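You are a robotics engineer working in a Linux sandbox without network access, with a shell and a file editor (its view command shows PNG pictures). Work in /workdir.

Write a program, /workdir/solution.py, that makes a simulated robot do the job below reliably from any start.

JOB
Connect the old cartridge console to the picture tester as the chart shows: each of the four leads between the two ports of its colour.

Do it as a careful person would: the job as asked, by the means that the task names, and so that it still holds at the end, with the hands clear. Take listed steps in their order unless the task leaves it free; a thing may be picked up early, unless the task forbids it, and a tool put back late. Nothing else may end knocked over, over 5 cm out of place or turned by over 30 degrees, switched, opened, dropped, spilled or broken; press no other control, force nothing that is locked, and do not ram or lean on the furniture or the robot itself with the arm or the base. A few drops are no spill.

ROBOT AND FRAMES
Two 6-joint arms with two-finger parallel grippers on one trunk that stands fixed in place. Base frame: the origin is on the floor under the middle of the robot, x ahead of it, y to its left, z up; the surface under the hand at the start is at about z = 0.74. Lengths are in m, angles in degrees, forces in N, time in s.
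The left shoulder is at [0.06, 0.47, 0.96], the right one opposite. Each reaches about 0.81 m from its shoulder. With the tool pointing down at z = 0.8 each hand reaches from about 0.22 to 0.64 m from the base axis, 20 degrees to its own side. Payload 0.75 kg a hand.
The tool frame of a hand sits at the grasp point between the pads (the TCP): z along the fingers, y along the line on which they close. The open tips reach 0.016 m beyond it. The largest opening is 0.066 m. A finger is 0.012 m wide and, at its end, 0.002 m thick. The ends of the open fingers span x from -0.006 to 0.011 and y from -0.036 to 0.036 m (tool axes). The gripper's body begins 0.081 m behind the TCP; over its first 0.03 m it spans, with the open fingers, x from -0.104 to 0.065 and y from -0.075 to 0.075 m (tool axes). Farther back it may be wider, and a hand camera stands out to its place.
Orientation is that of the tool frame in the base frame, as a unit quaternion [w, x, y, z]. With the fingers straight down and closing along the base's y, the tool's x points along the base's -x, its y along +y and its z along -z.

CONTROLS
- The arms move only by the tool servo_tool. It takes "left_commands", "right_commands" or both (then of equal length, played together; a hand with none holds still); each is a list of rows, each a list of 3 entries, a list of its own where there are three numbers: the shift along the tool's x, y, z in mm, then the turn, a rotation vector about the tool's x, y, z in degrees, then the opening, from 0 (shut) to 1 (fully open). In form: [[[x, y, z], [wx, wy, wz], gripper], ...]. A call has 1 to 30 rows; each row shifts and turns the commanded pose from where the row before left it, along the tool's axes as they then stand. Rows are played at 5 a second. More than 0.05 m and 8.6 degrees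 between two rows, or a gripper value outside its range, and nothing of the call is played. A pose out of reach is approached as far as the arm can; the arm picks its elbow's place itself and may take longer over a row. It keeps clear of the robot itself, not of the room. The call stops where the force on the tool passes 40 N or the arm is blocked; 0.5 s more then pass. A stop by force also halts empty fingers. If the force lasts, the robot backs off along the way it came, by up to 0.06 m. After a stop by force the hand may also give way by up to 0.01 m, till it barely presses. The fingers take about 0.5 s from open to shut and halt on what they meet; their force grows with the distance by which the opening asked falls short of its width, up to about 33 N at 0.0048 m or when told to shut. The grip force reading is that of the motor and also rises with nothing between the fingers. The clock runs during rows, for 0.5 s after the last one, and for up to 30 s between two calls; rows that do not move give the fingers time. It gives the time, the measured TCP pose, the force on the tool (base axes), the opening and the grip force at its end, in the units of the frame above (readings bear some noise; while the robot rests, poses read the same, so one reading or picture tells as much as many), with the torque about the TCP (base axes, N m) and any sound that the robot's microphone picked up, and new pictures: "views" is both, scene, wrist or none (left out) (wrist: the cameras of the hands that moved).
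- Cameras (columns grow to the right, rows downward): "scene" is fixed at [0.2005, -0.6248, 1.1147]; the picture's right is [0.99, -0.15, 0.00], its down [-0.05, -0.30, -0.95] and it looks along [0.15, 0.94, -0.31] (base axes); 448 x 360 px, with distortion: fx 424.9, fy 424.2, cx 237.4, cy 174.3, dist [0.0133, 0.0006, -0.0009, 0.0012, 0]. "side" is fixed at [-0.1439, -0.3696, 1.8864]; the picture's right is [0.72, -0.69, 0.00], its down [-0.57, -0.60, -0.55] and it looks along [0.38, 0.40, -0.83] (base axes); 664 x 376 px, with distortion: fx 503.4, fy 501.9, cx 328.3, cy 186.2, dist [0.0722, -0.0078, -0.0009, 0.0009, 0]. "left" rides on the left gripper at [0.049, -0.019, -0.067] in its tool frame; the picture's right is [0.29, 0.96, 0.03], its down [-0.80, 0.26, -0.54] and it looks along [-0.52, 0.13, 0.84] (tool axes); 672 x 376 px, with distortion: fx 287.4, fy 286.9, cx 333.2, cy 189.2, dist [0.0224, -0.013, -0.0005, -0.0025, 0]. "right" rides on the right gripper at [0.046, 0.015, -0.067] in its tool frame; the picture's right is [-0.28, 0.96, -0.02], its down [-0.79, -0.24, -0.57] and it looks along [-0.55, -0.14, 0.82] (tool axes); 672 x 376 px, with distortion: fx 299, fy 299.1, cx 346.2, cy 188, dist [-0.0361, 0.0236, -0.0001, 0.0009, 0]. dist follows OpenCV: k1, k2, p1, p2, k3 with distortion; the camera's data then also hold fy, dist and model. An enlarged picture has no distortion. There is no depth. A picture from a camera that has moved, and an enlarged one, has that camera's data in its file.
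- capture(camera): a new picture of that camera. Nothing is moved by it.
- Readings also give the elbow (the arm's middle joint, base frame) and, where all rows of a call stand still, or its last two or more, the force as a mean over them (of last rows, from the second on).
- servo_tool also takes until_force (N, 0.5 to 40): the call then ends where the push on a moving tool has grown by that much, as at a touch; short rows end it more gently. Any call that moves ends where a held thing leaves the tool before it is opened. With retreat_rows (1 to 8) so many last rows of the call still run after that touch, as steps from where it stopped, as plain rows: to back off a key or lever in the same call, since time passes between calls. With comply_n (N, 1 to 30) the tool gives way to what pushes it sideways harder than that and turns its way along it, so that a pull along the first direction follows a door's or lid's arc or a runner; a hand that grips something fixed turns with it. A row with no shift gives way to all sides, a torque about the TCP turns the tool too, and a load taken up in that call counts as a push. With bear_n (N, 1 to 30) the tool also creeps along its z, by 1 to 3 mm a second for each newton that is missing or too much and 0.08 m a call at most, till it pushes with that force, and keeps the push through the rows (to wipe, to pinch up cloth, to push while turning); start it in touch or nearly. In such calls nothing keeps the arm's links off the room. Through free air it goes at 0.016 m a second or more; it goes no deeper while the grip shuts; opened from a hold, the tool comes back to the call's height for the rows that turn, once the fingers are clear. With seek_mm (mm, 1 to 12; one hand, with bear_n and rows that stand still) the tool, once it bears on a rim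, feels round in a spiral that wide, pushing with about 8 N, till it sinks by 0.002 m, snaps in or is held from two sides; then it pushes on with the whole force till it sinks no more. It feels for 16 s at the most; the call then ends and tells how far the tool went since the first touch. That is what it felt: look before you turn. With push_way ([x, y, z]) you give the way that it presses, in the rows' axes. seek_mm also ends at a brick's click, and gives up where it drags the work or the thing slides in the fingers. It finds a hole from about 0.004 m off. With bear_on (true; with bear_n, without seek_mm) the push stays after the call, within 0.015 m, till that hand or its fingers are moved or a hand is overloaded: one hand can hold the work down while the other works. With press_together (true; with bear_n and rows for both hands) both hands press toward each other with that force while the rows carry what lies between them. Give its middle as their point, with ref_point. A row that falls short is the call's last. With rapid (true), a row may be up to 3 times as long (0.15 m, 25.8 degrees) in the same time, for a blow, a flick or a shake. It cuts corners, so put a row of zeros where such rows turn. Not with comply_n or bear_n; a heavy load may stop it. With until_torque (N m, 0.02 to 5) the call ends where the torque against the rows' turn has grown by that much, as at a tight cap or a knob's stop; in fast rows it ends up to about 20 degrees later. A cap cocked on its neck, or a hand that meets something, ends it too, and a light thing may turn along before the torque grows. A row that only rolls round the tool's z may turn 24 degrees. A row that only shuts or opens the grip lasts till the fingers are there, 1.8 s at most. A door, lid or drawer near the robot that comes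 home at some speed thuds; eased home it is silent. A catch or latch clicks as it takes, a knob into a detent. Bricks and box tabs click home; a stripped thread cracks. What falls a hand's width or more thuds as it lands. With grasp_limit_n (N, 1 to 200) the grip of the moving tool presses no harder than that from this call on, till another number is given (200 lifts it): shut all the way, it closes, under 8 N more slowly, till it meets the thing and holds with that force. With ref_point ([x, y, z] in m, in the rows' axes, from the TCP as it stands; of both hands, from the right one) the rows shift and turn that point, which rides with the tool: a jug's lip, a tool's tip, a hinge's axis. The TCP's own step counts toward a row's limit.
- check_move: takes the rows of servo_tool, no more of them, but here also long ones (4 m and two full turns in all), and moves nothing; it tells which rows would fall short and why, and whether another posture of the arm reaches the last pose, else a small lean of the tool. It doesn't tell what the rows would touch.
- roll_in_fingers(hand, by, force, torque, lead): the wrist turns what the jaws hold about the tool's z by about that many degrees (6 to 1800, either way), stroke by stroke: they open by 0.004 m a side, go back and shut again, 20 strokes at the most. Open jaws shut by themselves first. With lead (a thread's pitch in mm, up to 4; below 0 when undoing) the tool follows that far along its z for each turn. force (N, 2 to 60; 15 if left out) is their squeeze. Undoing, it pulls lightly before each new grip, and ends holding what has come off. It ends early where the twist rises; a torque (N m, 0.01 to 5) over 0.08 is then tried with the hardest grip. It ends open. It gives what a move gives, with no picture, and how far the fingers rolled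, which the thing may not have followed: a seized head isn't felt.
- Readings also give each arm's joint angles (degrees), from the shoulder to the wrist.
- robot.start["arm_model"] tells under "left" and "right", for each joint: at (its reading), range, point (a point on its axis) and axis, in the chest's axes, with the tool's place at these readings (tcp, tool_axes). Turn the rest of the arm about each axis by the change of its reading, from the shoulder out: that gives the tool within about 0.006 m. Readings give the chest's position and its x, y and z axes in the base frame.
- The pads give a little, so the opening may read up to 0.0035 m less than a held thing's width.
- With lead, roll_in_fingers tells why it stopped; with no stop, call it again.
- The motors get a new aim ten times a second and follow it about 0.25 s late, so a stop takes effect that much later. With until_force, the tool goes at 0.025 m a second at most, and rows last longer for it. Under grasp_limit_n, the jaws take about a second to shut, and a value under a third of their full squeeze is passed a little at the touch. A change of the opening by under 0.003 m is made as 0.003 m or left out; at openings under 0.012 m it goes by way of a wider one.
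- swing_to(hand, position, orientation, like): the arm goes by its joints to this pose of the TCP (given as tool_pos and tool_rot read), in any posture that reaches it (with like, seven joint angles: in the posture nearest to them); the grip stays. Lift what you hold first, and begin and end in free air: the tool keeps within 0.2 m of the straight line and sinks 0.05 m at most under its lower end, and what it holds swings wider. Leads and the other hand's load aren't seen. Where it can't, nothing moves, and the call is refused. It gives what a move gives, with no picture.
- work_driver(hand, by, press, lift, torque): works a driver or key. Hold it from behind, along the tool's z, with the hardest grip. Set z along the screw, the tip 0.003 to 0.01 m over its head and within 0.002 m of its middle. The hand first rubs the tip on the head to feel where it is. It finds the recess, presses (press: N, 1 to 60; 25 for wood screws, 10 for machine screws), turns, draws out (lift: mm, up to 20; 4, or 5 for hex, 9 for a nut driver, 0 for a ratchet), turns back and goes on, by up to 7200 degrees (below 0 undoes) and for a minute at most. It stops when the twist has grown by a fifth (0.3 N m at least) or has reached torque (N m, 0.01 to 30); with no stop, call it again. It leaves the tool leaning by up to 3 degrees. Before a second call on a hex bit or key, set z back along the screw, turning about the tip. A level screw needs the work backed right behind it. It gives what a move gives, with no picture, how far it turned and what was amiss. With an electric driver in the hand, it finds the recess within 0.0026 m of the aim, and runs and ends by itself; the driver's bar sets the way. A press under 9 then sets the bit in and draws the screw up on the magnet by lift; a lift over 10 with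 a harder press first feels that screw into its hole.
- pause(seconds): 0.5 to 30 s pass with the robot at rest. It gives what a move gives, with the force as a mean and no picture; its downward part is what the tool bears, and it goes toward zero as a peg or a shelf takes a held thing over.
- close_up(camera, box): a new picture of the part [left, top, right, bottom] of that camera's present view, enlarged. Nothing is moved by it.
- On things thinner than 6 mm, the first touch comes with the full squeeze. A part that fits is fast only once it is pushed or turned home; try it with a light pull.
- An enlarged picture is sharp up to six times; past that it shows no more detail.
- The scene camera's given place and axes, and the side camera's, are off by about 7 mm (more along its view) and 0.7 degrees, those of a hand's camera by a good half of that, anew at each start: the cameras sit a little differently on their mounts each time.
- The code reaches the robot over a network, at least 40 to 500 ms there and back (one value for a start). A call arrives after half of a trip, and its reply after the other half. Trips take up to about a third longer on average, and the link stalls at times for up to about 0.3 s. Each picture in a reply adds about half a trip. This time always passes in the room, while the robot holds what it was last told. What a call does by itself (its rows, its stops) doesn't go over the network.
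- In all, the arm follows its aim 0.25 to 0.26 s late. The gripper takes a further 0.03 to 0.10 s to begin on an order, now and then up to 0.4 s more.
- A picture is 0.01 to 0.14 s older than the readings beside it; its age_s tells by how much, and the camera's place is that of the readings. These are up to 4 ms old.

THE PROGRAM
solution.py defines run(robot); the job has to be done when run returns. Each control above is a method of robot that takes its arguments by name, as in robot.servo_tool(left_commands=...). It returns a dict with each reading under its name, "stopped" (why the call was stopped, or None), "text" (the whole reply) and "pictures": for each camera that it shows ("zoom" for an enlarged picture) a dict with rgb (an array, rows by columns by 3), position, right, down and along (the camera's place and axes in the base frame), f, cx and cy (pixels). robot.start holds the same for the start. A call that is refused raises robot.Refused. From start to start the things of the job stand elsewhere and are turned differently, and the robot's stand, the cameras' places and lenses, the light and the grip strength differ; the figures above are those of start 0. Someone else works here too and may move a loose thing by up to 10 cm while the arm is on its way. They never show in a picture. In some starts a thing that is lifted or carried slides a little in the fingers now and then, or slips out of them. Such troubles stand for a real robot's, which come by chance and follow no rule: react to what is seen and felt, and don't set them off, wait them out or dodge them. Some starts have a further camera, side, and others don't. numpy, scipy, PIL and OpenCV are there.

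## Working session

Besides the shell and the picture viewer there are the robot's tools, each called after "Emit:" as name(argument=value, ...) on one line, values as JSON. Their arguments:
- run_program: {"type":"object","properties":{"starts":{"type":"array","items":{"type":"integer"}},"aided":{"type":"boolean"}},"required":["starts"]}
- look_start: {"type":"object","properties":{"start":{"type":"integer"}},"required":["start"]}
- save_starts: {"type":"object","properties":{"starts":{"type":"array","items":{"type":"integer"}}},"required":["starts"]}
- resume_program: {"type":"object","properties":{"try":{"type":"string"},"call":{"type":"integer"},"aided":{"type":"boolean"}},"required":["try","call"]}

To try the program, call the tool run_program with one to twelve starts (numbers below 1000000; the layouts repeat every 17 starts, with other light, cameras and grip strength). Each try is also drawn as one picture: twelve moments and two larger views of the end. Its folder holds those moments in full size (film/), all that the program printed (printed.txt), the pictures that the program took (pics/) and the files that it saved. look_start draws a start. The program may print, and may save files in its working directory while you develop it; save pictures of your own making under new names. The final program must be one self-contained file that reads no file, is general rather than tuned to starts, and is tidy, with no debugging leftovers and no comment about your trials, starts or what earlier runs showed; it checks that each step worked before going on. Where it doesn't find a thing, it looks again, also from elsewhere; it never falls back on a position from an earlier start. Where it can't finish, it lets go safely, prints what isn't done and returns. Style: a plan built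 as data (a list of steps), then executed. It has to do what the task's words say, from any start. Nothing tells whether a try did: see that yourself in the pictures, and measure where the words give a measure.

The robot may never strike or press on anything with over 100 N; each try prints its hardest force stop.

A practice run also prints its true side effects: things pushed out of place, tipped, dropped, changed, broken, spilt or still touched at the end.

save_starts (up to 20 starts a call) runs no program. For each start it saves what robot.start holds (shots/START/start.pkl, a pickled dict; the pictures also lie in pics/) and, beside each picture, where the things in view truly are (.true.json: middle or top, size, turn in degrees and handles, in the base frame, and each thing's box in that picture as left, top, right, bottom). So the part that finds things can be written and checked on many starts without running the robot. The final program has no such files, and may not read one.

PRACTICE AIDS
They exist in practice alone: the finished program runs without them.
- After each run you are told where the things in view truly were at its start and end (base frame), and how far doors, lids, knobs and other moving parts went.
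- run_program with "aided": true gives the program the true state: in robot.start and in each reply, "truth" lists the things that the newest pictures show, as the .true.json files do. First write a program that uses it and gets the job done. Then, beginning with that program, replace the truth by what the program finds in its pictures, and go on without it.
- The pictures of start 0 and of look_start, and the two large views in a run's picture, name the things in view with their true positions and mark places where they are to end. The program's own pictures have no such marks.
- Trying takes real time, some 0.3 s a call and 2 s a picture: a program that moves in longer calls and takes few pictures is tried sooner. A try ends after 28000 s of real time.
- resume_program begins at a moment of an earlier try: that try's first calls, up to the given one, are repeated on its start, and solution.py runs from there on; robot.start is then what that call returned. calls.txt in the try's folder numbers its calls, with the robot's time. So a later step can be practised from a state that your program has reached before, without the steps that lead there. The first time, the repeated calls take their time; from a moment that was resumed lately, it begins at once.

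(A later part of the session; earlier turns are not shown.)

```bash
cd /workdir && wc -l src/*.py && cat src/a_head.py src/d_hand.py
```

```text
  199 src/a_head.py
  186 src/b_vision.py
  131 src/c_find.py
  179 src/d_hand.py
   46 src/dv.py
  386 src/e_job.py
   44 src/f_run.py
   80 src/spy.py
 1251 total
"""Connect the cartridge console to the picture tester with the four coloured leads.

The right hand serves the tester and the left hand the console. A hand measures fingertips, plug
and port with its own camera, so the errors of the arm's readings cancel out.
Lengths are in metres unless multiplied by MM.
"""
import re
from collections import namedtuple
from contextlib import suppress
from itertools import combinations, islice, product

import cv2
import numpy as np
from scipy.spatial.transform import Rotation

MM = 1e-3
X, Y, Z = np.eye(3)

HAND_FOR = {"tester": "right", "console": "left"}
# Ports along each front panel, in mm to the left of its middle.
PORTS = {"tester": {"white": 72, "red": 32, "yellow": -14, "black": -72},
         "console": {"black": 70, "yellow": 10, "white": -30, "red": -70}}
RING, RING_INSIDE, HOLE, BLACK_RING = 8.52 * MM, 5.38 * MM, 4.68 * MM, 9.02 * MM
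PORT_HEIGHT = 35 * MM
# Mixes of R, G and B in which each colour is brighter than its surroundings.
CHANNEL = {"red": (1, -1, 0), "yellow": (.5, .5, -1), "white": (.1, .3, .6), "black": (-.8, -.2, 0)}

# A plug's frame lies at its shoulder, with x along the metal barrel.
RADIUS = 6.03 * MM
BARREL = dict.fromkeys(CHANNEL, 7.85 * MM) | {"black": 9.55 * MM}
PLUG_WIDTH = (7.5 * MM, 11.2 * MM)       # what the gripper may read when shut on a plug
# Distances behind the shoulder, and the plug's radius there.
PROFILE = MM * np.array([[0, 27, 31, 31.5, 41], [6.03, 6.03, 5, 4.1, 2.6]])
# Edges of a fingertip in mm: their two ends, and the side on which the finger is not.
FINGER_EDGES = [((6, 2, 14), (10.8, 10.4, -8), (1, 1, 0)), ((5, 0.7, 16), (-5, 0.7, 16), (0, 0, 1)),
                ((-6.5, 1.3, 14), (-10.3, 1.3, -8), (-1, 0, 0))]

SURFACE = 0.74       # rough height of the table, good enough to aim a camera
TILT = 35            # lean of the hand over a plug, at which its camera sees the port
ABOVE_PORT = (-30, 0, 70)
MOUTH_SPOTS = [(0, -0.5), (0, -0.5), (0, -2), (0, 1)]      # where to try for a port's mouth, in mm from where it is seen
ROLL, TWIST = 9, 12  # degrees by which a plug is rocked to work it into its port
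PLUG_OPENING = 0.36
TRAVEL_HEIGHT = 0.86
STROKES, TRIES, ROUNDS = 24, 2, 2


class Setback(Exception):
    """A step did not work out and may be tried again."""


# ---------------------------------------------------------------- geometry

def unit(v):
    return v / np.linalg.norm(v, axis=-1, keepdims=True)


def rotation(vector):
    return cv2.Rodrigues(np.array(vector, float))[0]


def turn(axis, degrees):
    return rotation(axis * np.radians(degrees))


def rotation_vector(R):
    return Rotation.from_matrix(R).as_rotvec()


def angle_about(axis, a, b):
    """The turn about axis, in radians, that carries direction a to direction b."""
    return np.arctan2(axis @ np.cross(a, b), a @ b - (a @ axis) * (b @ axis))


class Pose:
    """A frame: its origin p and its axes, the columns of R."""

    def __init__(self, p=(0, 0, 0), R=np.eye(3)):
        self.p, self.R = np.array(p, float), R

    def __matmul__(self, other):
        return Pose(self.at(other.p), self.R @ other.R)

    def at(self, points):
        return self.p + np.asarray(points) @ self.R.T

    def local(self, points):
        return (np.asarray(points) - self.p) @ self.R

    def inverse(self):
        return Pose(-self.p @ self.R, self.R.T)

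    def moved(self, shift, spin=(0, 0, 0)):
        return Pose(self.p + shift, rotation(spin) @ self.R)

    def way_to(self, other):
        return np.r_[other.p - self.p, rotation_vector(other.R @ self.R.T)]

    def level(self):
        """The upright frame with the same origin and heading."""
        return Pose(self.p, rotation(Z * angle_about(Z, X, self.R[:, 0])))


class Chain:
    """Kinematics of one arm, with the elbow up. bend, 1 or -1, is the way in which the wrist is bent."""

    JOINTS = [0, 1, 3, 4, 5, 6]

    def __init__(self, model, chest):
        self.home = np.radians(model["at"])[self.JOINTS]
        self.limits = np.array(model["range"])[self.JOINTS]
        self.axes = unit(np.array(model["axis"], float)[self.JOINTS])
        self.points = np.array(model["point"])[self.JOINTS] + chest
        self.tool = Pose(model["tcp"] + chest, rotation(rotation_vector(np.transpose(model["tool_axes"]))))
        self.zero = self.posture(np.zeros(6))

    def posture(self, q):
        """The tool's pose, the joints' axes and a point on each."""
        link, axes, points = Pose(), [], []
        for axis, point, angle in zip(self.axes, self.points, q - self.home):
            axes.append(link.R @ axis)
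            points.append(link.at(point))
            R = rotation(axis * angle)
            link = link @ Pose(point - R @ point, R)
        return link @ self.tool, np.array(axes), np.array(points)

    def pose(self, q):
        return self.posture(q)[0]

    def jacobian(self, q, point):
        """Shift and turn of a point of the tool for each radian of each joint."""
        tool, axes, points = self.posture(q)
        return np.c_[np.cross(axes, tool.at(point) - points), axes].T

    def joints(self, pose, bend):
        """Joint angles for a pose; beyond reach, those of the stretched arm."""
        tool, axes, (base, shoulder, elbow, _, wrist, _) = self.zero
        goal = pose.at(tool.local(wrist))
        q = np.zeros(6)
        q[0] = angle_about(axes[0], wrist - base, goal - base)
        span = rotation(-axes[0] * q[0]) @ (goal - base) + base - shoulder
        upper, fore = elbow - shoulder, wrist - elbow
        cosine = (span @ span - upper @ upper - fore @ fore) / (2 * np.linalg.norm(upper) * np.linalg.norm(fore))
        q[2] = np.arccos(np.clip(cosine, -1, 1)) - angle_about(axes[2], upper, fore)
        q[1] = angle_about(axes[1], upper + rotation(axes[2] * q[2]) @ fore, span)
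        rest = pose.R @ tool.R.T
        for axis, angle in zip(axes[:3], q):
            rest = rotation(-axis * angle) @ rest
        q[4] = bend * np.arccos(np.clip(axes[5] @ rest @ axes[5], -1, 1))
        q[3] = angle_about(axes[3], rotation(axes[4] * q[4]) @ axes[5], rest @ axes[5])
        rest = rotation(-axes[4] * q[4]) @ rotation(-axes[3] * q[3]) @ rest
        q[5] = angle_about(axes[5], axes[4], rest @ axes[4])
        return q

    def leeway(self, way, bends=(1, -1)):
        """Degrees left, on a way through poses, to a joint's limit, a straight elbow or a straight wrist."""
        def left(bend):
            q = np.degrees(np.unwrap([self.joints(pose, bend) for pose in way], axis=0))
            room = np.minimum(q - self.limits[:, 0], self.limits[:, 1] - q)
            room[:, [3, 5]] *= np.abs(np.sin(np.radians(q[:, [4]])))
            return min(room.min(), q[:, 2].min() - 20, np.abs(q[:, 4]).min() - 6)
        return max(map(left, bends))


# Boxes round the parts of a hand in the tool frame: three for the fingers, then rail, camera, motor and wrist.
HAND_BOXES = MM * np.array([[(-6, -15, -15), (6, 15, 16)], [(-17, -26, -45), (17, 26, -15)],
                            [(-27, -38, -67), (27, 38, -45)], [(-30, -76, -95), (30, 76, -67)],
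                            [(30, -30, -105), (69, 30, -64)], [(-108, -25, -130), (-30, 25, -92)],
                            [(-35, -40, -240), (35, 40, -95)]])
HAND_POINTS = np.array([point for box in HAND_BOXES for point in
                        product(*(np.linspace(low, high, int((high - low) / 0.04) + 2) for low, high in box.T))])
FINGERTIP = Z * 16 * MM
ROBOT_PLATE = np.array([[(-1, -1, 0), (0.18, 1, 0.838)]])
# Boxes in the frame of a device's panel: its body first, then the chart behind it and the cartridge.
CHART = [(160, -110, -100), (300, 110, 250)]
BOXES = {"tester": MM * np.array([[(0, -107, -100), (103, 107, 48)], CHART]),
         "console": MM * np.array([[(0, -107, -100), (103, 107, 27)], CHART, [(66, -49, 0), (82, 49, 57)]])}
PLUG_BOX = MM * np.array([[(-45, -3, -100), (0, 3, 3)]])


def distance(points, boxes):
    """The least distance between points and boxes, negative if a point is inside."""
    beyond = np.maximum(boxes[:, :1] - points, points - boxes[:, 1:])
    return np.min(np.linalg.norm(np.maximum(beyond, 0), axis=-1) + np.minimum(beyond.max(-1), 0))


def facing(heading, tilt):
    """The tool's axes with its camera side toward the heading and its fingers tilted that way."""
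    return turn(Z, heading) @ turn(Y, -tilt) @ turn(X, 180)


def grip_pose(tilt, roll=0, flip=0):
    """The tool's pose in the frame of a plug that it takes from the table."""
    R = facing(0, tilt) @ turn(Z, flip)
    corners = MM * np.array([[-6, 0, 16], [6, 0, 16]]) @ R.T
    place = [-12 * MM - corners[:, 0].max(), 0, -RADIUS - corners[:, 2].min()]
    return Pose(R=turn(X, roll)) @ Pose(place, R)


# ---------------------------------------------------------------- moving a hand

def raised(pose):
    """The pose, lifted if need be till the gripper clears the devices and the robot's plate."""
    return pose.moved(Z * max(0, TRAVEL_HEIGHT - pose.at(HAND_POINTS)[:, 2].min()))


class Hand:
    """One arm with its gripper and camera. aim is the commanded pose, pose the measured one."""

    STIFFNESS = np.array([64, 240, 250, 62, 110, 8])                # N m / rad
    PLAY = np.radians([0.15, 0.55, 0.35, 0.2, 0.2, 0.2])            # lag of a joint from friction

    def __init__(self, robot, side):
        self.robot, self.side = robot, side
        self.outward = 1 if side == "left" else -1
        self.chain = Chain(robot.start["arm_model"][side], np.array(robot.start["chest position"]))
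        self.mount = np.zeros(3)
        self.opening = 1.0
        self.sounds = ""
        self.lag = np.zeros(6)
        self.read(robot.start)
        self.aim = self.pose
        self.view = Picture(robot.start["pictures"][side], self.mount)
        self.view.camera = self.pose.inverse() @ self.view.camera

    def read(self, reply):
        w, *xyz = reply[self.side + "_tool_rot"]
        self.pose = Pose(reply[self.side + "_tool_pos"], Rotation.from_quat([*xyz, w]).as_matrix())
        self.q = np.radians(reply[self.side + "_joint angles"])[Chain.JOINTS]
        self.force = np.array(reply[self.side + "_contact_force"])
        self.width = reply[self.side + "_gripper_width"]
        self.sounds += str(reply.get("heard") or "")

    def bend(self):
        return np.copysign(1, self.q[4])

    def aimed_joints(self):
        return self.chain.joints(self.aim, self.bend())

    def play(self, poses):
        """Pass through the poses, one row each."""
        for first in range(0, len(poses), 30):
            rows = []
            for pose in poses[first:first + 30]:
                step = self.aim.inverse() @ pose
                shift, spin = np.round(step.p / MM, 1), np.round(np.degrees(rotation_vector(step.R)), 2)
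                rows.append([shift.tolist(), spin.tolist(), self.opening])
                before = self.aimed_joints()
                self.aim = self.aim @ Pose(shift * MM, rotation(np.radians(spin)))
                self.lag = np.clip(self.lag + self.aimed_joints() - before, -self.PLAY, self.PLAY)
            reply = self.robot.servo_tool(**{self.side + "_commands": rows})
            self.read(reply)
            if reply["stopped"]:
                self.aim = self.pose
                raise Setback(reply["stopped"])
            if any(float(gap) > 0.01 for gap in re.findall(r"short by ([\d.]+) m", reply["text"])):
                raise Setback(f"the {self.side} arm cannot get there")

    def glide(self, goal, pace=0.025, rest=0):
        way = self.aim.way_to(goal)
        count = int(max(np.linalg.norm(way[:3]) / pace, np.linalg.norm(way[3:]) / 0.12)) + 1
        self.play([self.aim.moved(*np.split(way * (i + 1) / count, 2)) for i in range(count)] + [goal] * rest)

    def reaches(self, goal, *then):
        return self.chain.leeway([raised(goal), goal, *then]) > 6

    def swing_to(self, q):
        """Go to these joint angles, or above where they lead."""
        pose = raised(self.chain.pose(q))
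        *xyz, w = Rotation.from_matrix(pose.R).as_quat().tolist()
        reply = self.robot.swing_to(hand=self.side, position=pose.p.tolist(), orientation=[w, *xyz],
                                    like=np.insert(np.degrees(q), 2, 0).tolist())
        self.lag = np.clip(q - self.q, -self.PLAY, self.PLAY)
        self.read(reply)
        self.aim = self.pose if reply["stopped"] else pose
        if reply["stopped"]:
            raise Setback(reply["stopped"])

    def travel(self, goal, *then):
        """Go up, across and down, in a posture from which the poses that follow can be reached."""
        bend = max((1, -1), key=lambda bend: min(10, self.chain.leeway([raised(goal), goal, *then], [bend])))
        if raised(self.aim).p[2] > self.aim.p[2] + 0.005:
            self.glide(raised(self.aim))
        end = self.chain.joints(raised(goal), bend)
        for q in np.linspace(self.q, end, int(np.abs(end - self.q)[:5].max() / 0.6) + 2)[1:-1]:
            with suppress(self.robot.Refused):
                self.swing_to(q)
        self.swing_to(end)
        if self.aim.p[2] > goal.p[2] + 0.002:
            self.glide(goal)

    def nudge(self, point, way):
        """Shift and turn a point of the tool by a little, taking up the joints' play."""
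        q = self.aimed_joints()
        weights = np.repeat([1 / (0.15 * MM), 1 / np.radians(0.7)], 3)
        J = self.chain.jacobian(q, point) * weights[:, None]
        step = np.linalg.solve(J.T @ J + np.diag(0.02 / self.PLAY ** 2), J.T @ (way * weights))
        step += (np.sign(step) * self.PLAY - self.lag) * np.minimum(1, np.abs(step) / np.radians(0.1))
        end = np.clip(q + step, *np.radians(self.chain.limits + (0.5, -0.5)).T)
        self.glide(self.aim.moved(*np.split(self.chain.pose(q).way_to(self.chain.pose(end)), 2)))

    def give(self, point, force):
        """How far the soft joints let a point of the tool yield to a force."""
        J = self.chain.jacobian(self.q, point)[:3]
        return J / self.STIFFNESS @ J.T @ force

    def rock(self, point, shift, spin, swing):
        """Shift and turn a point of the tool by a little, then swing to and fro about it (tool axes, degrees)."""
        middle = (self.aim @ Pose(point)).moved(shift, spin)
        self.play([middle @ Pose(R=turn(swing, np.sin(phase))) @ Pose(-point)
                   for phase in np.linspace(0, 6 * np.pi, 25)])

    def settle(self, goal, part=Pose(), within=2 * MM, tries=5):
        """Bring a part of the tool to the goal by the readings; within may differ along the goal's axes."""
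        for _ in range(tries):
            way = (self.pose @ part).way_to(goal)
            if np.linalg.norm(way[:3] @ goal.R / within) < 1 and np.linalg.norm(way[3:]) < np.radians(1.5):
                return
            self.nudge(part.p, way)

    def touch_down(self, goal, doubt=0.016):
        """Sink toward the goal, whose height is in doubt, till the fingers meet something."""
        self.settle(goal.moved(Z * doubt), within=doubt / 8)
        forces = [self.force[2]]
        while self.pose.p[2] > goal.p[2] - doubt and len(forces) < 25:
            before = self.pose.p[2]
            way = self.pose.way_to(goal)
            way[2] = -3 * MM
            self.nudge(np.zeros(3), way)
            forces.append(self.force[2])
            say('     sink', mm(self.pose.p - goal.p), ff(self.force, 0))  #DEV
            if forces[-1] > min(forces) + (6 if before - self.pose.p[2] < 1.2 * MM else 12):
                return
        raise Setback("the fingers do not meet anything")

    def grip(self, opening):
        self.opening = opening
        self.play([self.aim])

    def shoot(self, points=None):
        """A picture, enlarged to show just these points."""
        low, high = np.zeros(2), self.view.size
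        if points is not None:
            pixels = self.view.project(self.pose.local(points))
            low = np.clip(pixels.min(0), 0, self.view.size - 64)
            high = np.clip(pixels.max(0), low + 64, self.view.size)
        reply = self.robot.close_up(camera=self.side, box=[int(value) for value in (*low, *high)])
        return Picture(reply["pictures"]["zoom"], self.mount)

    def look(self, points=None):
        picture = self.shoot(points)
        for finger in finger_hulls(self.width):
            picture.hide(self.pose.at(finger))
        return picture

    def calibrate(self):
        """Tell from the fingertips how the camera sits on its bracket."""
        picture = self.shoot()
        fingers = find_fingers(picture, self.pose, self.width)
        if fingers:
            self.mount = (self.pose.p - fingers.p) @ picture.camera.R
            self.view.camera.p = self.view.camera.at(self.mount)

    def watch(self, point, distance, heading, tilt):
        """Go where the camera has the point between the fingertips, leaning as nearly so as it can."""
        spot = self.view.camera.p + unit(15 * MM * (X + Z) - self.view.camera.p) * distance
        for less, swerve in product((0, 10, 20, 30), (0, 25, -25, 50, -50)):
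            pose = raised(Pose(point, facing(heading + swerve, tilt - less)) @ Pose(-spot))
            if self.reaches(pose):
                return self.travel(pose)
        raise Setback("no place to look from")

    def park(self):
        place = Pose([0.34, 0.52 * self.outward, 0.98], facing(90 * self.outward, 0))
        if np.linalg.norm(self.aim.way_to(place)) > 0.01:
            self.travel(place)
```

```bash
cd /workdir && cat src/e_job.py
```

```text
# ---------------------------------------------------------------- the job

def way_down(goal):
    """The poses by which a hand comes down on a lying plug and keeps it in view."""
    return [(goal @ Pose(Z * -back)).moved(Z * up) for back, up in ((0.04, 0.03), (0.02, 0.008), (0, -0.01))]


class Station:
    """One device, the hand that serves it, and what is known of its four plugs."""

    def __init__(self, robot, device):
        self.device = device
        self.hand = Hand(robot, HAND_FOR[device])
        self.other = None
        self.panel = None
        self.lying = {}          # colour: where the plug was last seen on the table
        self.seated = set()
        self.carried = None      # the colour of the plug last taken
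        self.held = None         # the held plug in the tool frame

    def port(self, colour):
        return self.panel @ Pose(Y * PORTS[self.device][colour] * MM)

    def lying_height(self):
        return self.panel.p[2] - PORT_HEIGHT + RADIUS

    # ------------------------------------------------------------ looking

    def see_panel(self, guess, reach):
        picture = self.hand.look()
        if self.held:
            picture.hide((self.hand.pose @ self.held).at(plug_hull(0.04)))
        panel = find_panel(picture, self.device, self.seated, guess, reach)
        note('panel', self, picture, panel)  #DEV
        self.panel = panel or self.panel
        return panel

    def seek_panel(self):
        hand = self.hand
        middle = self.panel.p if self.panel else np.array([0.44, 0.16 * hand.outward, SURFACE + PORT_HEIGHT])
        for ahead, aside in ((0, 0), (0.03, 0.12), (0.03, -0.12), (0.1, 0), (-0.06, 0)):
            guess = Pose(middle + (ahead, aside * hand.outward, 0))
            hand.watch(guess.p, 0.28, 0, 60)
            if not hand.mount.any() and not self.held:
                hand.calibrate()
            if hand.mount.any() and self.see_panel(guess, 0.17):
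                hand.watch(self.panel.at(X * -0.025), 0.18, 0, 50)
                if self.see_panel(self.panel, 0.04):
                    return
        raise Setback(f"the {self.device} is not to be seen")

    def look_at_table(self):
        """A picture in which the devices and the plugs in them are disregarded."""
        picture = self.hand.look()
        for station in (self, self.other):
            picture.hide(station.panel.level().at(list(product((0.012, 0.25), (-0.095, 0.095), (-0.03, 0.045)))))
            for colour in station.seated:
                picture.hide(station.port(colour).at(list(product((-0.04, 0), (-0.012, 0.012), (0,)))))
        return picture

    def survey(self, colours):
        """Look for plugs from above, from more places if need be. Gives the last picture."""
        hand, missing = self.hand, set(colours)
        places = [(*self.lying[colour].p[:2], 0.27) for colour in colours if colour in self.lying]
        places += [(self.panel.p[0] + ahead, self.panel.p[1] + aside * hand.outward, 0.32)
                   for ahead, aside in ((-0.1, 0.13), (-0.1, 0.25), (-0.1, 0), (-0.18, 0.1), (-0.02, 0.2))]
        for *place, distance in places:
            centre = np.r_[place, self.lying_height()]
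            hand.watch(centre, distance, 90 * hand.outward, 25)
            picture = self.look_at_table()
            for colour in sorted(missing):
                plug = find_plug(picture, colour, centre, 0.16)
                note('survey', self, picture, plug, colour)  #DEV
                if plug:
                    self.lying[colour] = plug.level()
                    missing.remove(colour)
            if not missing:
                return picture
        raise Setback(f"no {' or '.join(sorted(missing))} plug is to be seen")

    def see_lying(self, colour, reach):
        plug = self.lying[colour]
        picture = self.look_at_table()
        plug = find_plug(picture, colour, plug.p, reach, 1.05)
        note('lying', self, picture, plug, colour)  #DEV
        if not plug:
            raise Setback("the plug is not where it was")
        self.lying[colour] = plug.level()
        return self.lying[colour]

    def see_held(self, colour):
        """Measure how the plug sits in the fingers."""
        hand = self.hand
        guess = hand.pose @ self.held
        picture = hand.look(guess.at(list(product((-0.016, 0.014), (-0.016, 0.016), (0,)))))
        plug = find_held(picture, colour, guess)
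        note('held', self, picture, DBG['best'], colour)  #DEV
        if plug:
            self.held = hand.pose.inverse() @ plug
        return plug

    def see_port(self, colour):
        """Measure the panel again from close by."""
        hand, outline = self.hand, panel_outline(self.device, self.seated)
        picture = hand.look(self.port(colour).at(list(product((-0.015, 0.01), (-0.075, 0.075), (0,)))))
        picture.hide((hand.pose @ self.held).at(plug_hull(0.04)))
        fits = []
        for reach, steps in ((6 * MM, np.arange(-1, 2)), (15 * MM, np.arange(-3, 4))):
            start = search(picture, outline, self.panel, reach, 1 + 0.04 * steps, 2 * steps)
            fits.append(refine(picture, outline, start, self.panel, np.full(6, 0.01)))
            note('port', self, picture, fits[-1], colour)  #DEV
            if fits[-1].share > 0.7:
                break
        best = max(fits, key=lambda fit: fit.count)
        if best.share > 0.5 and best.count > 30:
            self.panel = best.pose
        elif not self.see_panel(self.panel, 0.03):
            raise Setback("the port is not where it was")

    # ------------------------------------------------------------ taking a plug

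    def room(self, points):
        """The distance of points from the device and the plugs in it."""
        plugs = [PLUG_BOX + Y * PORTS[self.device][colour] * MM for colour in self.seated]
        return distance(self.panel.level().local(points), np.vstack([BOXES[self.device], *plugs]))

    def clearance(self, pose):
        points = pose.at(HAND_POINTS)
        return min(distance(points, ROBOT_PLATE) + 0.015, self.room(points), self.other.room(points))

    def working_grip(self, plug, margin=0.018):
        """A grip on a lying plug in which it can go straight to its port, if there is room for one."""
        for roll in (0, 8, -8, 14, -14):
            grip = grip_pose(TILT, roll)
            if self.clearance(plug @ grip) > margin and self.hand.reaches(*way_down(plug @ grip)):
                return grip
        return None

    def any_grip(self, plug):
        """The grip with the most room round it."""
        options = []
        for tilt, roll, flip in product((0, 15, -15, 30, -30), (0, 8, -8, 16, -16, 24, -24, 30, -30), (0, 180)):
            grip = grip_pose(tilt, roll, flip)
            room = min(self.clearance(plug @ grip), 0.02) / MM
            options.append((room - 0.3 * abs(roll) - 0.1 * abs(tilt) - flip / 90, room, grip))
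        for _, room, grip in sorted(options, key=lambda option: -option[0]):
            if room > -5 and self.hand.reaches(*way_down(plug @ grip)):
                return grip
        raise Setback("there is no room to grip the plug")

    def take(self, colour, grip):
        hand = self.hand
        hand.travel(*way_down(self.lying[colour] @ grip))
        goal = self.see_lying(colour, 0.04) @ grip
        hand.settle(way_down(goal)[1], within=4 * MM)
        goal = self.see_lying(colour, 0.015) @ grip
        hand.grip(PLUG_OPENING)
        hand.touch_down(goal)
        hand.glide(hand.aim.moved(hand.give(FINGERTIP, 0.6 * hand.force)))
        note('down', self, goal, grip, colour)  #DEV
        hand.grip(0)
        note('shut', self)  #DEV
        if hand.width > PLUG_WIDTH[1]:
            # Another lead lies alongside: close above it.
            higher = hand.pose.moved(Z * 3.5 * MM)
            hand.grip(PLUG_OPENING)
            hand.settle(higher, within=MM)
            hand.grip(0)
            note('shut', self)  #DEV
        if not PLUG_WIDTH[0] < hand.width < PLUG_WIDTH[1]:
            raise Setback("the fingers did not close on the plug alone")
        self.carried, self.held = colour, grip.inverse()
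        hand.glide(hand.pose.moved(Z * 0.05 - self.lying[colour].R[:, 0] * 0.01))

    def set_aside(self, colour, picture):
        """Move a plug to a bare part of the table where there is room for a working grip."""
        grip = self.any_grip(self.lying[colour])
        self.take(colour, grip)
        plug = self.lying[colour]
        far = self.other.port(colour) if colour in self.other.seated else self.other.lying.get(colour, self.other.panel)
        slack = max(0.55, np.linalg.norm(plug.p - far.p) - 0.01)

        def cost(option):
            place, clutter = option
            way = plug.way_to(place)
            drag = max(0, np.linalg.norm(place.p - far.p) - slack)
            return 2 * clutter + np.linalg.norm(way[:3]) + 0.05 * abs(way[5]) + 5 * drag

        for place, clutter in sorted(bare_places(picture, colour, plug.p), key=cost):
            if (self.clearance(place @ grip) > 0.02 and self.working_grip(place, 0.03)
                    and self.hand.reaches(*way_down(place @ grip))):
                break
        else:
            raise Setback("there is no bare place for the plug")
        note('lay', self, picture, place, colour, clutter)  #DEV
        self.lying[colour] = place
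        self.put_down(place)

    def put_down(self, place):
        goal = place @ self.held.inverse()
        self.hand.travel(*way_down(goal)[1:])
        self.hand.touch_down(goal)
        self.let_go()

    def let_go(self):
        hand = self.hand
        hand.glide(hand.pose)
        hand.grip(max(hand.opening, PLUG_OPENING))
        self.held = None
        hand.glide(hand.pose @ Pose(Z * -0.02))
        hand.glide(raised(hand.aim))
        hand.grip(1.0)

    def withdraw(self):
        if self.hand.opening < 1:
            self.let_go()
        self.hand.park()

    def fetch(self, colour):
        """Get the plug into a working grip, moving it to a better place first if need be."""
        for _ in range(3):
            picture = self.survey([colour])
            grip = self.working_grip(self.lying[colour])
            if grip:
                return self.take(colour, grip)
            self.set_aside(colour, picture)
        raise Setback("the plug does not stay where it can be gripped")

    # ------------------------------------------------------------ plugging it in

    def way_in(self, colour, roll):
        """The poses by which the hand brings a plug to its port."""
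        return [self.port(colour).level() @ Pose(R=turn(X, roll)) @ Pose(np.multiply(offset, MM)) @ grip_pose(TILT)
                for offset in (ABOVE_PORT, (-20, 0, 0), (10, 0, 0))]

    def best_roll(self, colour):
        """The roll about the plug that suits the arm and keeps the hand off the robot's plate."""
        def margin(roll):
            way = self.way_in(colour, roll)
            room = distance(way[1].at(HAND_POINTS), ROBOT_PLATE) / MM
            return min(self.hand.chain.leeway([raised(way[0]), *way], [1]), 20) + min(room, 5) - abs(roll) / 4
        return max((0, 15, -15, 25, -25, 35, -35), key=margin)

    def tip(self, colour):
        return self.held @ Pose(X * BARREL[colour])

    def offset(self, colour):
        """The plug's tip as seen from the mouth of its port."""
        return self.port(colour).local((self.hand.pose @ self.tip(colour)).p)

    def line_up(self, colour, offset, roll):
        """The pose of the plug's tip at an offset in mm from its port."""
        return self.port(colour) @ Pose(np.multiply(offset, MM), turn(X, roll))

    def present(self, colour, roll):
        """Bring the plug above its port, and see that both are as expected."""
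        self.hand.travel(*self.way_in(colour, roll))
        if not self.see_panel(self.panel, 0.12):
            self.seek_panel()
            self.hand.travel(*self.way_in(colour, roll))
            self.see_panel(self.panel, 0.03)
        if not self.see_held(colour):
            self.hand.settle(self.line_up(colour, (-35, 0, 35), roll), self.tip(colour), 5 * MM)
            if not self.see_held(colour):
                raise Setback("the plug does not sit right in the fingers")
        note('roll', self, roll)  #DEV

    def steer(self, colour, spot, roll):
        """Move the tip forward till it presses lightly, and over the panel toward a spot, in mm from the port."""
        hand, tip = self.hand, self.tip(colour)
        for _ in range(8):
            depth, *across = self.offset(colour) / MM
            push, near = -hand.force @ self.panel.R[:, 0], np.linalg.norm(across - spot) < 0.8
            if depth > 2.5 or near and push > 6 and depth > -1.5:
                break
            ahead = max(np.clip(((8 if near else 4) - push) / 3, -1, 1.5), -1.5 - depth)
            hand.nudge(tip.p, (hand.pose @ tip).way_to(self.line_up(colour, (depth + ahead, *spot), roll)))
            note('steer', self, colour)  #DEV

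    def enter(self, colour, spot, roll):
        """Get the tip into the port, or onto the spot where its mouth is taken to be."""
        self.hand.settle(self.line_up(colour, (-4, *spot), roll), self.tip(colour), MM * np.array([3, 1.2, 1.2]))
        self.see_port(colour)
        for _ in range(4):
            self.steer(colour, spot, roll)
            self.see_held(colour)
            self.see_port(colour)
            depth, *across = self.offset(colour) / MM
            if depth > 0.9 or depth > -0.3 and np.linalg.norm(across - spot) < 1:
                return True
        return False

    def swing(self, colour):
        """How to rock the plug: gently with the wrist at the mouth, then about its own axis if the arm can."""
        hand, depth = self.hand, self.offset(colour)[0]
        twist = self.held.R[:, 0] * TWIST
        way = [hand.aim @ Pose(R=turn(twist, part)) for part in (-1, -0.5, 0, 0.5, 1)]
        if depth > 3 * MM and hand.chain.leeway(way, [hand.bend()]) > 4:
            return twist
        return Z * ROLL * (1 if depth > 2 * MM else 0.6)

    def wiggle(self, colour, sense):
        """Work the plug in (sense 1) or out (-1), as a plain push would shove the device. Yields after each stroke."""
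        hand, pushes, before = self.hand, [], self.port(colour)
        for stroke in range(STROKES):
            axis, pads = self.panel.R[:, 0], hand.pose.R[:, 1]
            pivot = self.tip(colour).at(X * -self.offset(colour)[0] / 2)
            slid, before = sense * before.local(self.port(colour).p)[0] > MM, self.port(colour)
            pushes.append(-sense * hand.force @ axis)
            more = 0 if slid else np.clip((7 + 0.4 * stroke - np.mean(pushes[-2:])) / 2, 0, 1.2)
            shift = hand.give(pivot, axis * sense * more)
            shift /= max(1, np.linalg.norm(shift) / (2.5 * MM))
            # The plug pivots about the line of the pads, so a shift of the hand straightens it that way.
            askew = np.cross((hand.pose @ self.held).R[:, 0], axis)
            shift += np.cross(axis, pads) * np.clip(askew @ pads, -0.12, 0.12) * 13 * MM
            hand.rock(pivot, shift, (askew - pads * (askew @ pads)) / 2, self.swing(colour) * (-1) ** stroke)
            note('push %d' % stroke, self, colour, tdev(SPY[0], self.device))  #DEV
            if sense > 0 and "snap" in hand.sounds:
                return
            self.see_held(colour)
            self.see_port(colour)
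            yield stroke

    def push_home(self, colour):
        """Tells whether the plug snapped home."""
        for stroke in self.wiggle(colour, 1):
            depth, *across = self.offset(colour) / MM
            if depth < 2 and stroke > 5 or depth < 0.8 and np.linalg.norm(across) > 1.7:
                break
        return "snap" in self.hand.sounds

    def back_out(self, colour):
        if np.linalg.norm(self.offset(colour)) < 0.02:
            if self.offset(colour)[0] > 2.5 * MM:
                for _ in self.wiggle(colour, -1):
                    if self.offset(colour)[0] < 2.5 * MM:
                        break
            self.hand.glide(self.hand.aim.moved(self.panel.R[:, 0] * -0.025), 4 * MM)

    def plug_in(self, colour, roll):
        self.hand.sounds = ""
        for spot in np.array(MOUTH_SPOTS):
            self.hand.settle(self.line_up(colour, (-12, 0, 3), roll), self.tip(colour), 3 * MM)
            self.see_held(colour)
            self.see_port(colour)
            if self.enter(colour, spot, roll) and self.push_home(colour):
                return
            self.back_out(colour)
        raise Setback("the plug does not snap in")

    def connect(self, colour):
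        if colour not in self.seated:
            self.other.hand.park()
            self.fetch(colour)
            roll = self.best_roll(colour)
            self.present(colour, roll)
            self.plug_in(colour, roll)
            note('seated', self, colour, tdev(SPY[0], self.device))  #DEV
            self.seated.add(colour)
            self.let_go()

    # ------------------------------------------------------------ the other steps of the plan

    def explore(self):
        self.other.hand.park()
        self.seek_panel()

    def count_plugs(self):
        self.other.hand.park()
        self.survey(set(CHANNEL) - self.seated)

    def inspect(self):
        """See whether a plug has come out again."""
        self.explore()
        picture = self.hand.look()
        self.seated -= {colour for colour in self.seated if port_is_empty(picture, self.device, self.panel, colour)}
        say('  inspect', self.seated)  #DEV

    def recover(self):
        """Put a held plug back where it lay, get the hand clear and see where the device is."""
        steps = [(self.withdraw,), (self.seek_panel,)]
        if self.held and self.hand.width > PLUG_WIDTH[0]:
            steps[:0] = [(self.back_out, self.carried), (self.put_down, self.lying[self.carried])]
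        for action, *arguments in steps:
            with suppress(Setback, self.hand.robot.Refused):
                action(*arguments)
```

```bash
cd /workdir && cat src/f_run.py && cat mk.sh var.sh && cat dev/wrap.py && cat src/spy.py src/dv.py 2>/dev/null; ls . dev src
```

```text
# ---------------------------------------------------------------- the plan

Step = namedtuple("Step", "action station colour", defaults=[None])


def execute(robot, plan):
    for action, station, colour in plan:
        for _ in range(TRIES):
            TAG[0] = f"{station.device} {colour or action.__name__}"; say('==', TAG[0], 't=%.0f' % robot.t)  #DEV
            try:
                action(station, colour) if colour else action(station)
                break
            except (Setback, robot.Refused) as trouble:
                print(f"{action.__name__} {station.device} {colour or ''}: {trouble}")
                setback(robot, trouble)  #DEV
                station.recover()


def connections(station):
    """The plugs still to go in. Those right before the panel come first, as other leads will cover that place."""
    def remoteness(colour):
        plug = station.lying.get(colour)
        return np.linalg.norm(plug.p - station.panel.at(X * -0.02)) if plug else np.inf

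    return [Step(Station.connect, station, colour) for colour in sorted(CHANNEL, key=remoteness)
            if colour not in station.seated]


def wiring_plan(tester, console):
    plan = connections(console) + connections(tester)
    return plan and plan + [Step(Station.inspect, tester), Step(Station.inspect, console)]


def run(robot):
    stations = tester, console = [Station(robot, device) for device in HAND_FOR]
    tester.other, console.other = console, tester
    execute(robot, [Step(Station.explore, station) for station in stations])
    if tester.panel and console.panel:
        execute(robot, [Step(Station.count_plugs, station) for station in stations])
        for _ in range(ROUNDS):
            execute(robot, wiring_plan(tester, console))
    execute(robot, [Step(Station.withdraw, station) for station in stations])
    for step in connections(tester) + connections(console):
        print(f"Not done: the {step.colour} lead is not connected to the {step.station.device}.")
#!/bin/bash
cd /workdir; cat src/a_head.py src/b_vision.py src/c_find.py src/d_hand.py src/e_job.py src/f_run.py src/dv.py src/spy.py ${1:-dev/wrap.py} > solution.py; python3 -m py_compile solution.py
#!/bin/bash
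cd /workdir; (echo "$2"; cat $1) > /tmp/var.py; ./mk.sh /tmp/var.py
_run=run
def run(robot):
    robot=Spy(robot);t=time.process_time()
    try: _run(robot)
    except Stop: pass
    except Exception: say('CRASH',traceback.format_exc())
    finally: say('END cpu %.0f'%(time.process_time()-t));robot.dump()
import builtins,traceback,time,os
_O=open('out.txt','w');LOG=[];TAG=[''];SPY=[None];os.makedirs('m',exist_ok=True)
def say(*a): builtins.print(*a,file=_O,flush=True)
class Spy:
    def __init__(s,r): s.r=r;s.start=r.start;s.Refused=r.Refused;s.truth=r.start.get('truth');s.n=0;s.t=0;SPY[0]=s
    def __getattr__(s,name):
        def call(**k):
            res=getattr(s.r,name)(**k);s.n+=1;s.t=res.get('t',s.t);s.truth=res.get('truth',s.truth)
            if res.get('heard') or res.get('stopped'): say(f'   #{s.n} EVENT',name,res.get('heard'),res.get('stopped'))
            if 'short by' in res.get('text',''): say(f'   #{s.n} EVENT',re.search(r'\(row \d+: (.{12}).*?(short by \S+)',res['text']).groups())
            LOG.append(dict(name=name,args=k,res=res,tag=TAG[0],n=s.n));return res
        return call
    def dump(s): pickle.dump(dict(start=s.start,log=LOG,marks=MARKS,cases=CASES),open('log.pkl','wb'))
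MARKS=[]
def mm(v,d=1): return '['+' '.join(f'{x*1000:.{d}f}' for x in v)+']'
def ff(v,d=1): return '['+' '.join(f'{x:.{d}f}' for x in v)+']'
def note(kind,st,*a):
    n=SPY[0].n;h=st.hand;o=[]
    def keep(ds): MARKS.append((n,TAG[0]+' '+kind,[{k:d[k] for k in('xy','good','visible')} for d in ds]))
    def tipinfo(col,panel=None,held=None):
        port=(panel or st.panel)@Pose(Y*PORTS[st.device][col]*MM);t=port.inverse()@h.pose@(held or st.held)@Pose(X*BARREL[col])
        return f'tip{mm(t.p)} ang{ff(np.degrees(t.R[1:,0]))} F{ff(h.force@port.R,0)}'
    if kind=='panel':
        o=[a[1] and mm(a[1].p,0)+ff(np.degrees(rotation_vector(a[1].R))),[(int(f.count),round(float(f.share),2)) for f in DBG['fits']]];keep([])
    elif kind in('survey','lying'):
        fs=sorted(DBG['fits'],key=lambda f:-f[0]);keep([f[4] for f in fs[:1]])
        o=[a[2],a[1] and mm(a[1].p,0)+' %.0f'%np.degrees(angle_about(Z,X,a[1].R[:,0])),[(int(f[2]),round(float(f[3]),2)) for f in fs[:2]]]
    elif kind=='held':
        keep([DBG]);p=h.pose.inverse()@a[1].pose
        o=[mm(p.p),'tilt %.1f yaw %.1f'%(np.degrees(np.arcsin(p.R[2,0])),np.degrees(p.R[1,0])),a[1].count,round(a[1].share,2),tipinfo(a[2],held=p),'f%.0f'%a[0].f]
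    elif kind=='port':
        keep([DBG]);o=['d'+mm(st.panel.local(a[1].pose.p)),a[1].count,round(a[1].share,2),tipinfo(a[2],panel=a[1].pose)]
    elif kind=='down':
        pl=st.lying[a[2]];o=['err'+mm((h.pose.p-a[0].p)@pl.R),'F'+ff(h.force,0),'toolz'+ff(np.degrees(np.arcsin(a[1].R[:2,2])),0),'flip' if a[1].R[0,0]<0 else '','room%.0f'%(st.clearance(a[0])*1000)]
    elif kind=='inspect': keep([DBG]);o=[a[2],mm(st.port(a[2]).local(a[1].pose.p)),a[1].count,round(a[1].share,2)]
    elif kind=='shut': o=[h.width]
    elif kind=='lay':
        P=a[1].at(np.array([[x,y,0] for x in np.linspace(-.04,.008,12) for y in(-.006,.006)]));keep([dict(xy=a[0].project(P),good=np.ones(24),visible=np.ones(24))])
        o=[mm(a[1].p,0),'%.0f'%np.degrees(angle_about(Z,X,a[1].R[:,0])),round(float(a[3]),3)]
    elif a and isinstance(a[0],str) and a[0] in CHANNEL: o=[tipinfo(a[0]),*a[1:]]
    else: o=a
    say(f'  #{n} {kind}',*o)
CASES=[]
def _rec(f):
    def g(pic,*a):
        r=f(pic,*a);enc=lambda x:('P',x.p,x.R) if isinstance(x,Pose) else set(x) if isinstance(x,set) else x
        CASES.append(dict(f=f.__name__,n=SPY[0].n,cam=pic.camera.p,clear=cv2.imencode('.png',pic.clear.astype(np.uint8))[1],args=[enc(x) for x in a],res=enc(r),tag=TAG[0]));return r
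    return g
find_held=_rec(find_held);find_plug=_rec(find_plug);find_panel=_rec(find_panel)
def restore(robot,run,n):
    """Stations as they were after call n of an earlier run."""
    D=pickle.load(open(f'/workdir/runs/{run}/log.pkl','rb'));robot.start=D['start'];L=D['log'][:n]
    S=[Station(robot,d) for d in HAND_FOR];S[0].other,S[1].other=S[1],S[0]
    for s in S:
        h=s.hand
        for l in L:
            a,r=l['args'],l['res']
            if 'left_tool_pos' in r: h.read(r)
            if a.get('hand')==h.side:
                w,*v=a['orientation'];h.aim=Pose(a['position'],Rotation.from_quat([*v,w]).as_matrix())
            for sh,sp,g in a.get(h.side+'_commands',[]) if l['name']=='servo_tool' else []:
                b=h.aimed_joints();h.aim=h.aim@Pose(np.array(sh)*MM,rotation(np.radians(sp)));h.opening=g;h.lag=np.clip(h.lag+h.aimed_joints()-b,-h.PLAY,h.PLAY)
            if r.get('stopped') and (a.get('hand')==h.side or h.side+'_commands' in a): h.aim=h.pose
            if a.get('camera')==h.side and not h.mount.any():
                h.shoot=lambda:Picture(r['pictures']['zoom'],h.mount);h.calibrate();del h.shoot
        h.sounds=""
        for c in D['cases']:
            if c['n']<=n and c['res'] and L[c['n']-1]['args']['camera']==h.side:
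                if c['f']=='find_panel': s.panel=Pose(*c['res'][1:]) if c['args'][0]==s.device else s.panel
                else: s.lying[c['args'][0]]=Pose(*c['res'][1:]).level()
        s.seated={l['tag'].split()[1] for l in L if 'snap' in str(l['res'].get('heard')) and l['tag'].startswith(s.device)}
    return S
def tdev(robot,dev):
    t=[t for t in robot.truth or [] if dev in t['name']];return t and (t[0]['centre'],t[0]['yaw'],t[0]['tilt'])
class Stop(BaseException): pass
LIMIT=[1]
def print(*a): pass
def setback(robot,trouble):
    say(f'  #{robot.n} SETBACK',trouble);LIMIT[0]-=1
    if LIMIT[0]<=0: raise Stop
import json,glob,pickle,sys
import numpy as np
np.set_printoptions(precision=4, suppress=True, linewidth=200)
def truth(s):
    T={}
    for f in glob.glob(f'/workdir/shots/{s}/pics/*.true.json'):
        d=json.load(open(f));d=d if isinstance(d,list) else d.get('things',d)
        for t in d: T[t['name'],tuple(t['centre'])]=t
    return list(T.values())
def true_face(T,dev):
    d=[t for t in T if dev in t['name']][0];R=turn(Z,d['yaw']+90);c=np.array(d['centre']);c[2]=d['foot_top_z'][0]+0.035
    return Pose(c-R[:,0]*d['size'][1]/2,R)
def true_plug(T,col,dev):
    t=sorted([t for t in T if t['name']==col+' plug'],key=lambda t:t['centre'][1])[0 if dev=='tester' else -1]
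    R=turn(Z,(t['yaw']+90)%180-(180 if dev=='tester' else 0));return Pose(t['centre']+R[:,0]*.016,R)
DBG={}
def bgr(pic): return cv2.cvtColor(pic.rgb.astype(np.uint8),cv2.COLOR_RGB2BGR)
def mark(im,d=None):
    d=d or DBG
    for (x,y),g,v in zip(d['xy'],d['good'],d['visible']):
        if v: cv2.circle(im,(int(x*16),int(y*16)),14,(0,255,0) if g else (255,0,255),-1,cv2.LINE_AA,4)
    return im
def sheet(ims,cols,w,out='a.png'):
    ims=[cv2.resize(i,(w,w*ims[0].shape[0]//ims[0].shape[1]),interpolation=cv2.INTER_AREA) for i in ims]
    while len(ims)%cols: ims.append(ims[0]*0)
    cv2.imwrite('/workdir/v/'+out,np.vstack([np.hstack(ims[i:i+cols]) for i in range(0,len(ims),cols)]))
def label(im,t): cv2.putText(im,t,(4,18),0,.6,(0,255,0),2);return im
def toolpose(r,h):
    w,*v=r[h+'_tool_rot'];return Pose(r[h+'_tool_pos'],Rotation.from_quat([*v,w]).as_matrix())
def looks(pat,rx):
    import re
    for d in sorted(glob.glob('/workdir/runs/'+pat)):
        D=pickle.load(open(d+'/log.pkl','rb'));last=D['start'];s=int(d.split('start')[1])
        T=[];[T.append(t) for l in [dict(res=last)]+D['log'] for t in l['res'].get('truth') or [] if t not in T]
        for l in D['log']:
            if 'left_tool_pos' in l['res']: last=l['res']
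            if l['name']=='close_up' and re.search(rx,l['tag']+' #%d'%l['n']):
                h=l['args']['camera'];yield dict(s=s,h=h,tag=l['tag'],n=l['n'],shot=l['res']['pictures']['zoom'],tool=toolpose(last,h),w=last[h+'_gripper_width'],T=T,l=l)
def cases(pat,f,ns=None):
    dec=lambda x:Pose(x[1],x[2]) if isinstance(x,tuple) and len(x)==3 and isinstance(x[0],str) else x
    for d in sorted(glob.glob('/workdir/runs/'+pat)):
        D=pickle.load(open(d+'/log.pkl','rb'))
        for c in D['cases']:
            if c['f']==f and (ns is None or c['n'] in ns):
                l=D['log'][c['n']-1];pic=Picture(l['res']['pictures']['zoom'],np.zeros(3));pic.camera.p=c['cam'];pic.clear=cv2.imdecode(c['clear'],0).astype(np.float32)
                yield d.split('start')[1],c['n'],pic,[dec(x) for x in c['args']],dec(c['res'])
.:
__pycache__
an1.py
an10.py
an11.py
an12.py
an13.py
an14.py
an15.py
an2.py
an3.py
an4.py
an5.py
an6.py
an7.py
an8.py
an8b.py
an9.py
dev
dump.py
ed.py
lib.py
mk.sh
mont.py
pics
rep.py
runs
sheet.py
shots
show.py
solution.py
src
src_v1
src_v2
src_v3
start0
t1.py
t10.py
t11.py
t12.py
t13.py
t14.py
t15.py
t16.py
t17.py
t18.py
t19.py
t2.py
t3.py
t4.py
t5.py
t6.py
t7.py
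t8.py
t9.py
v
var.sh

dev:
base.py
e1.py
e10.py
e11.py
e12.py
e13.py
e14.py
e2.py
e3.py
e4.py
e5.py
e6.py
e7.py
e8.py
e9.py
f1.py
f10.py
f2.py
f3.py
f4.py
f5.py
f6.py
f7.py
f8.py
f9.py
g1.py
g2.py
vis.py
wrap.py

src:
a_head.py
b_vision.py
c_find.py
d_hand.py
dv.py
e_job.py
f_run.py
spy.py
```

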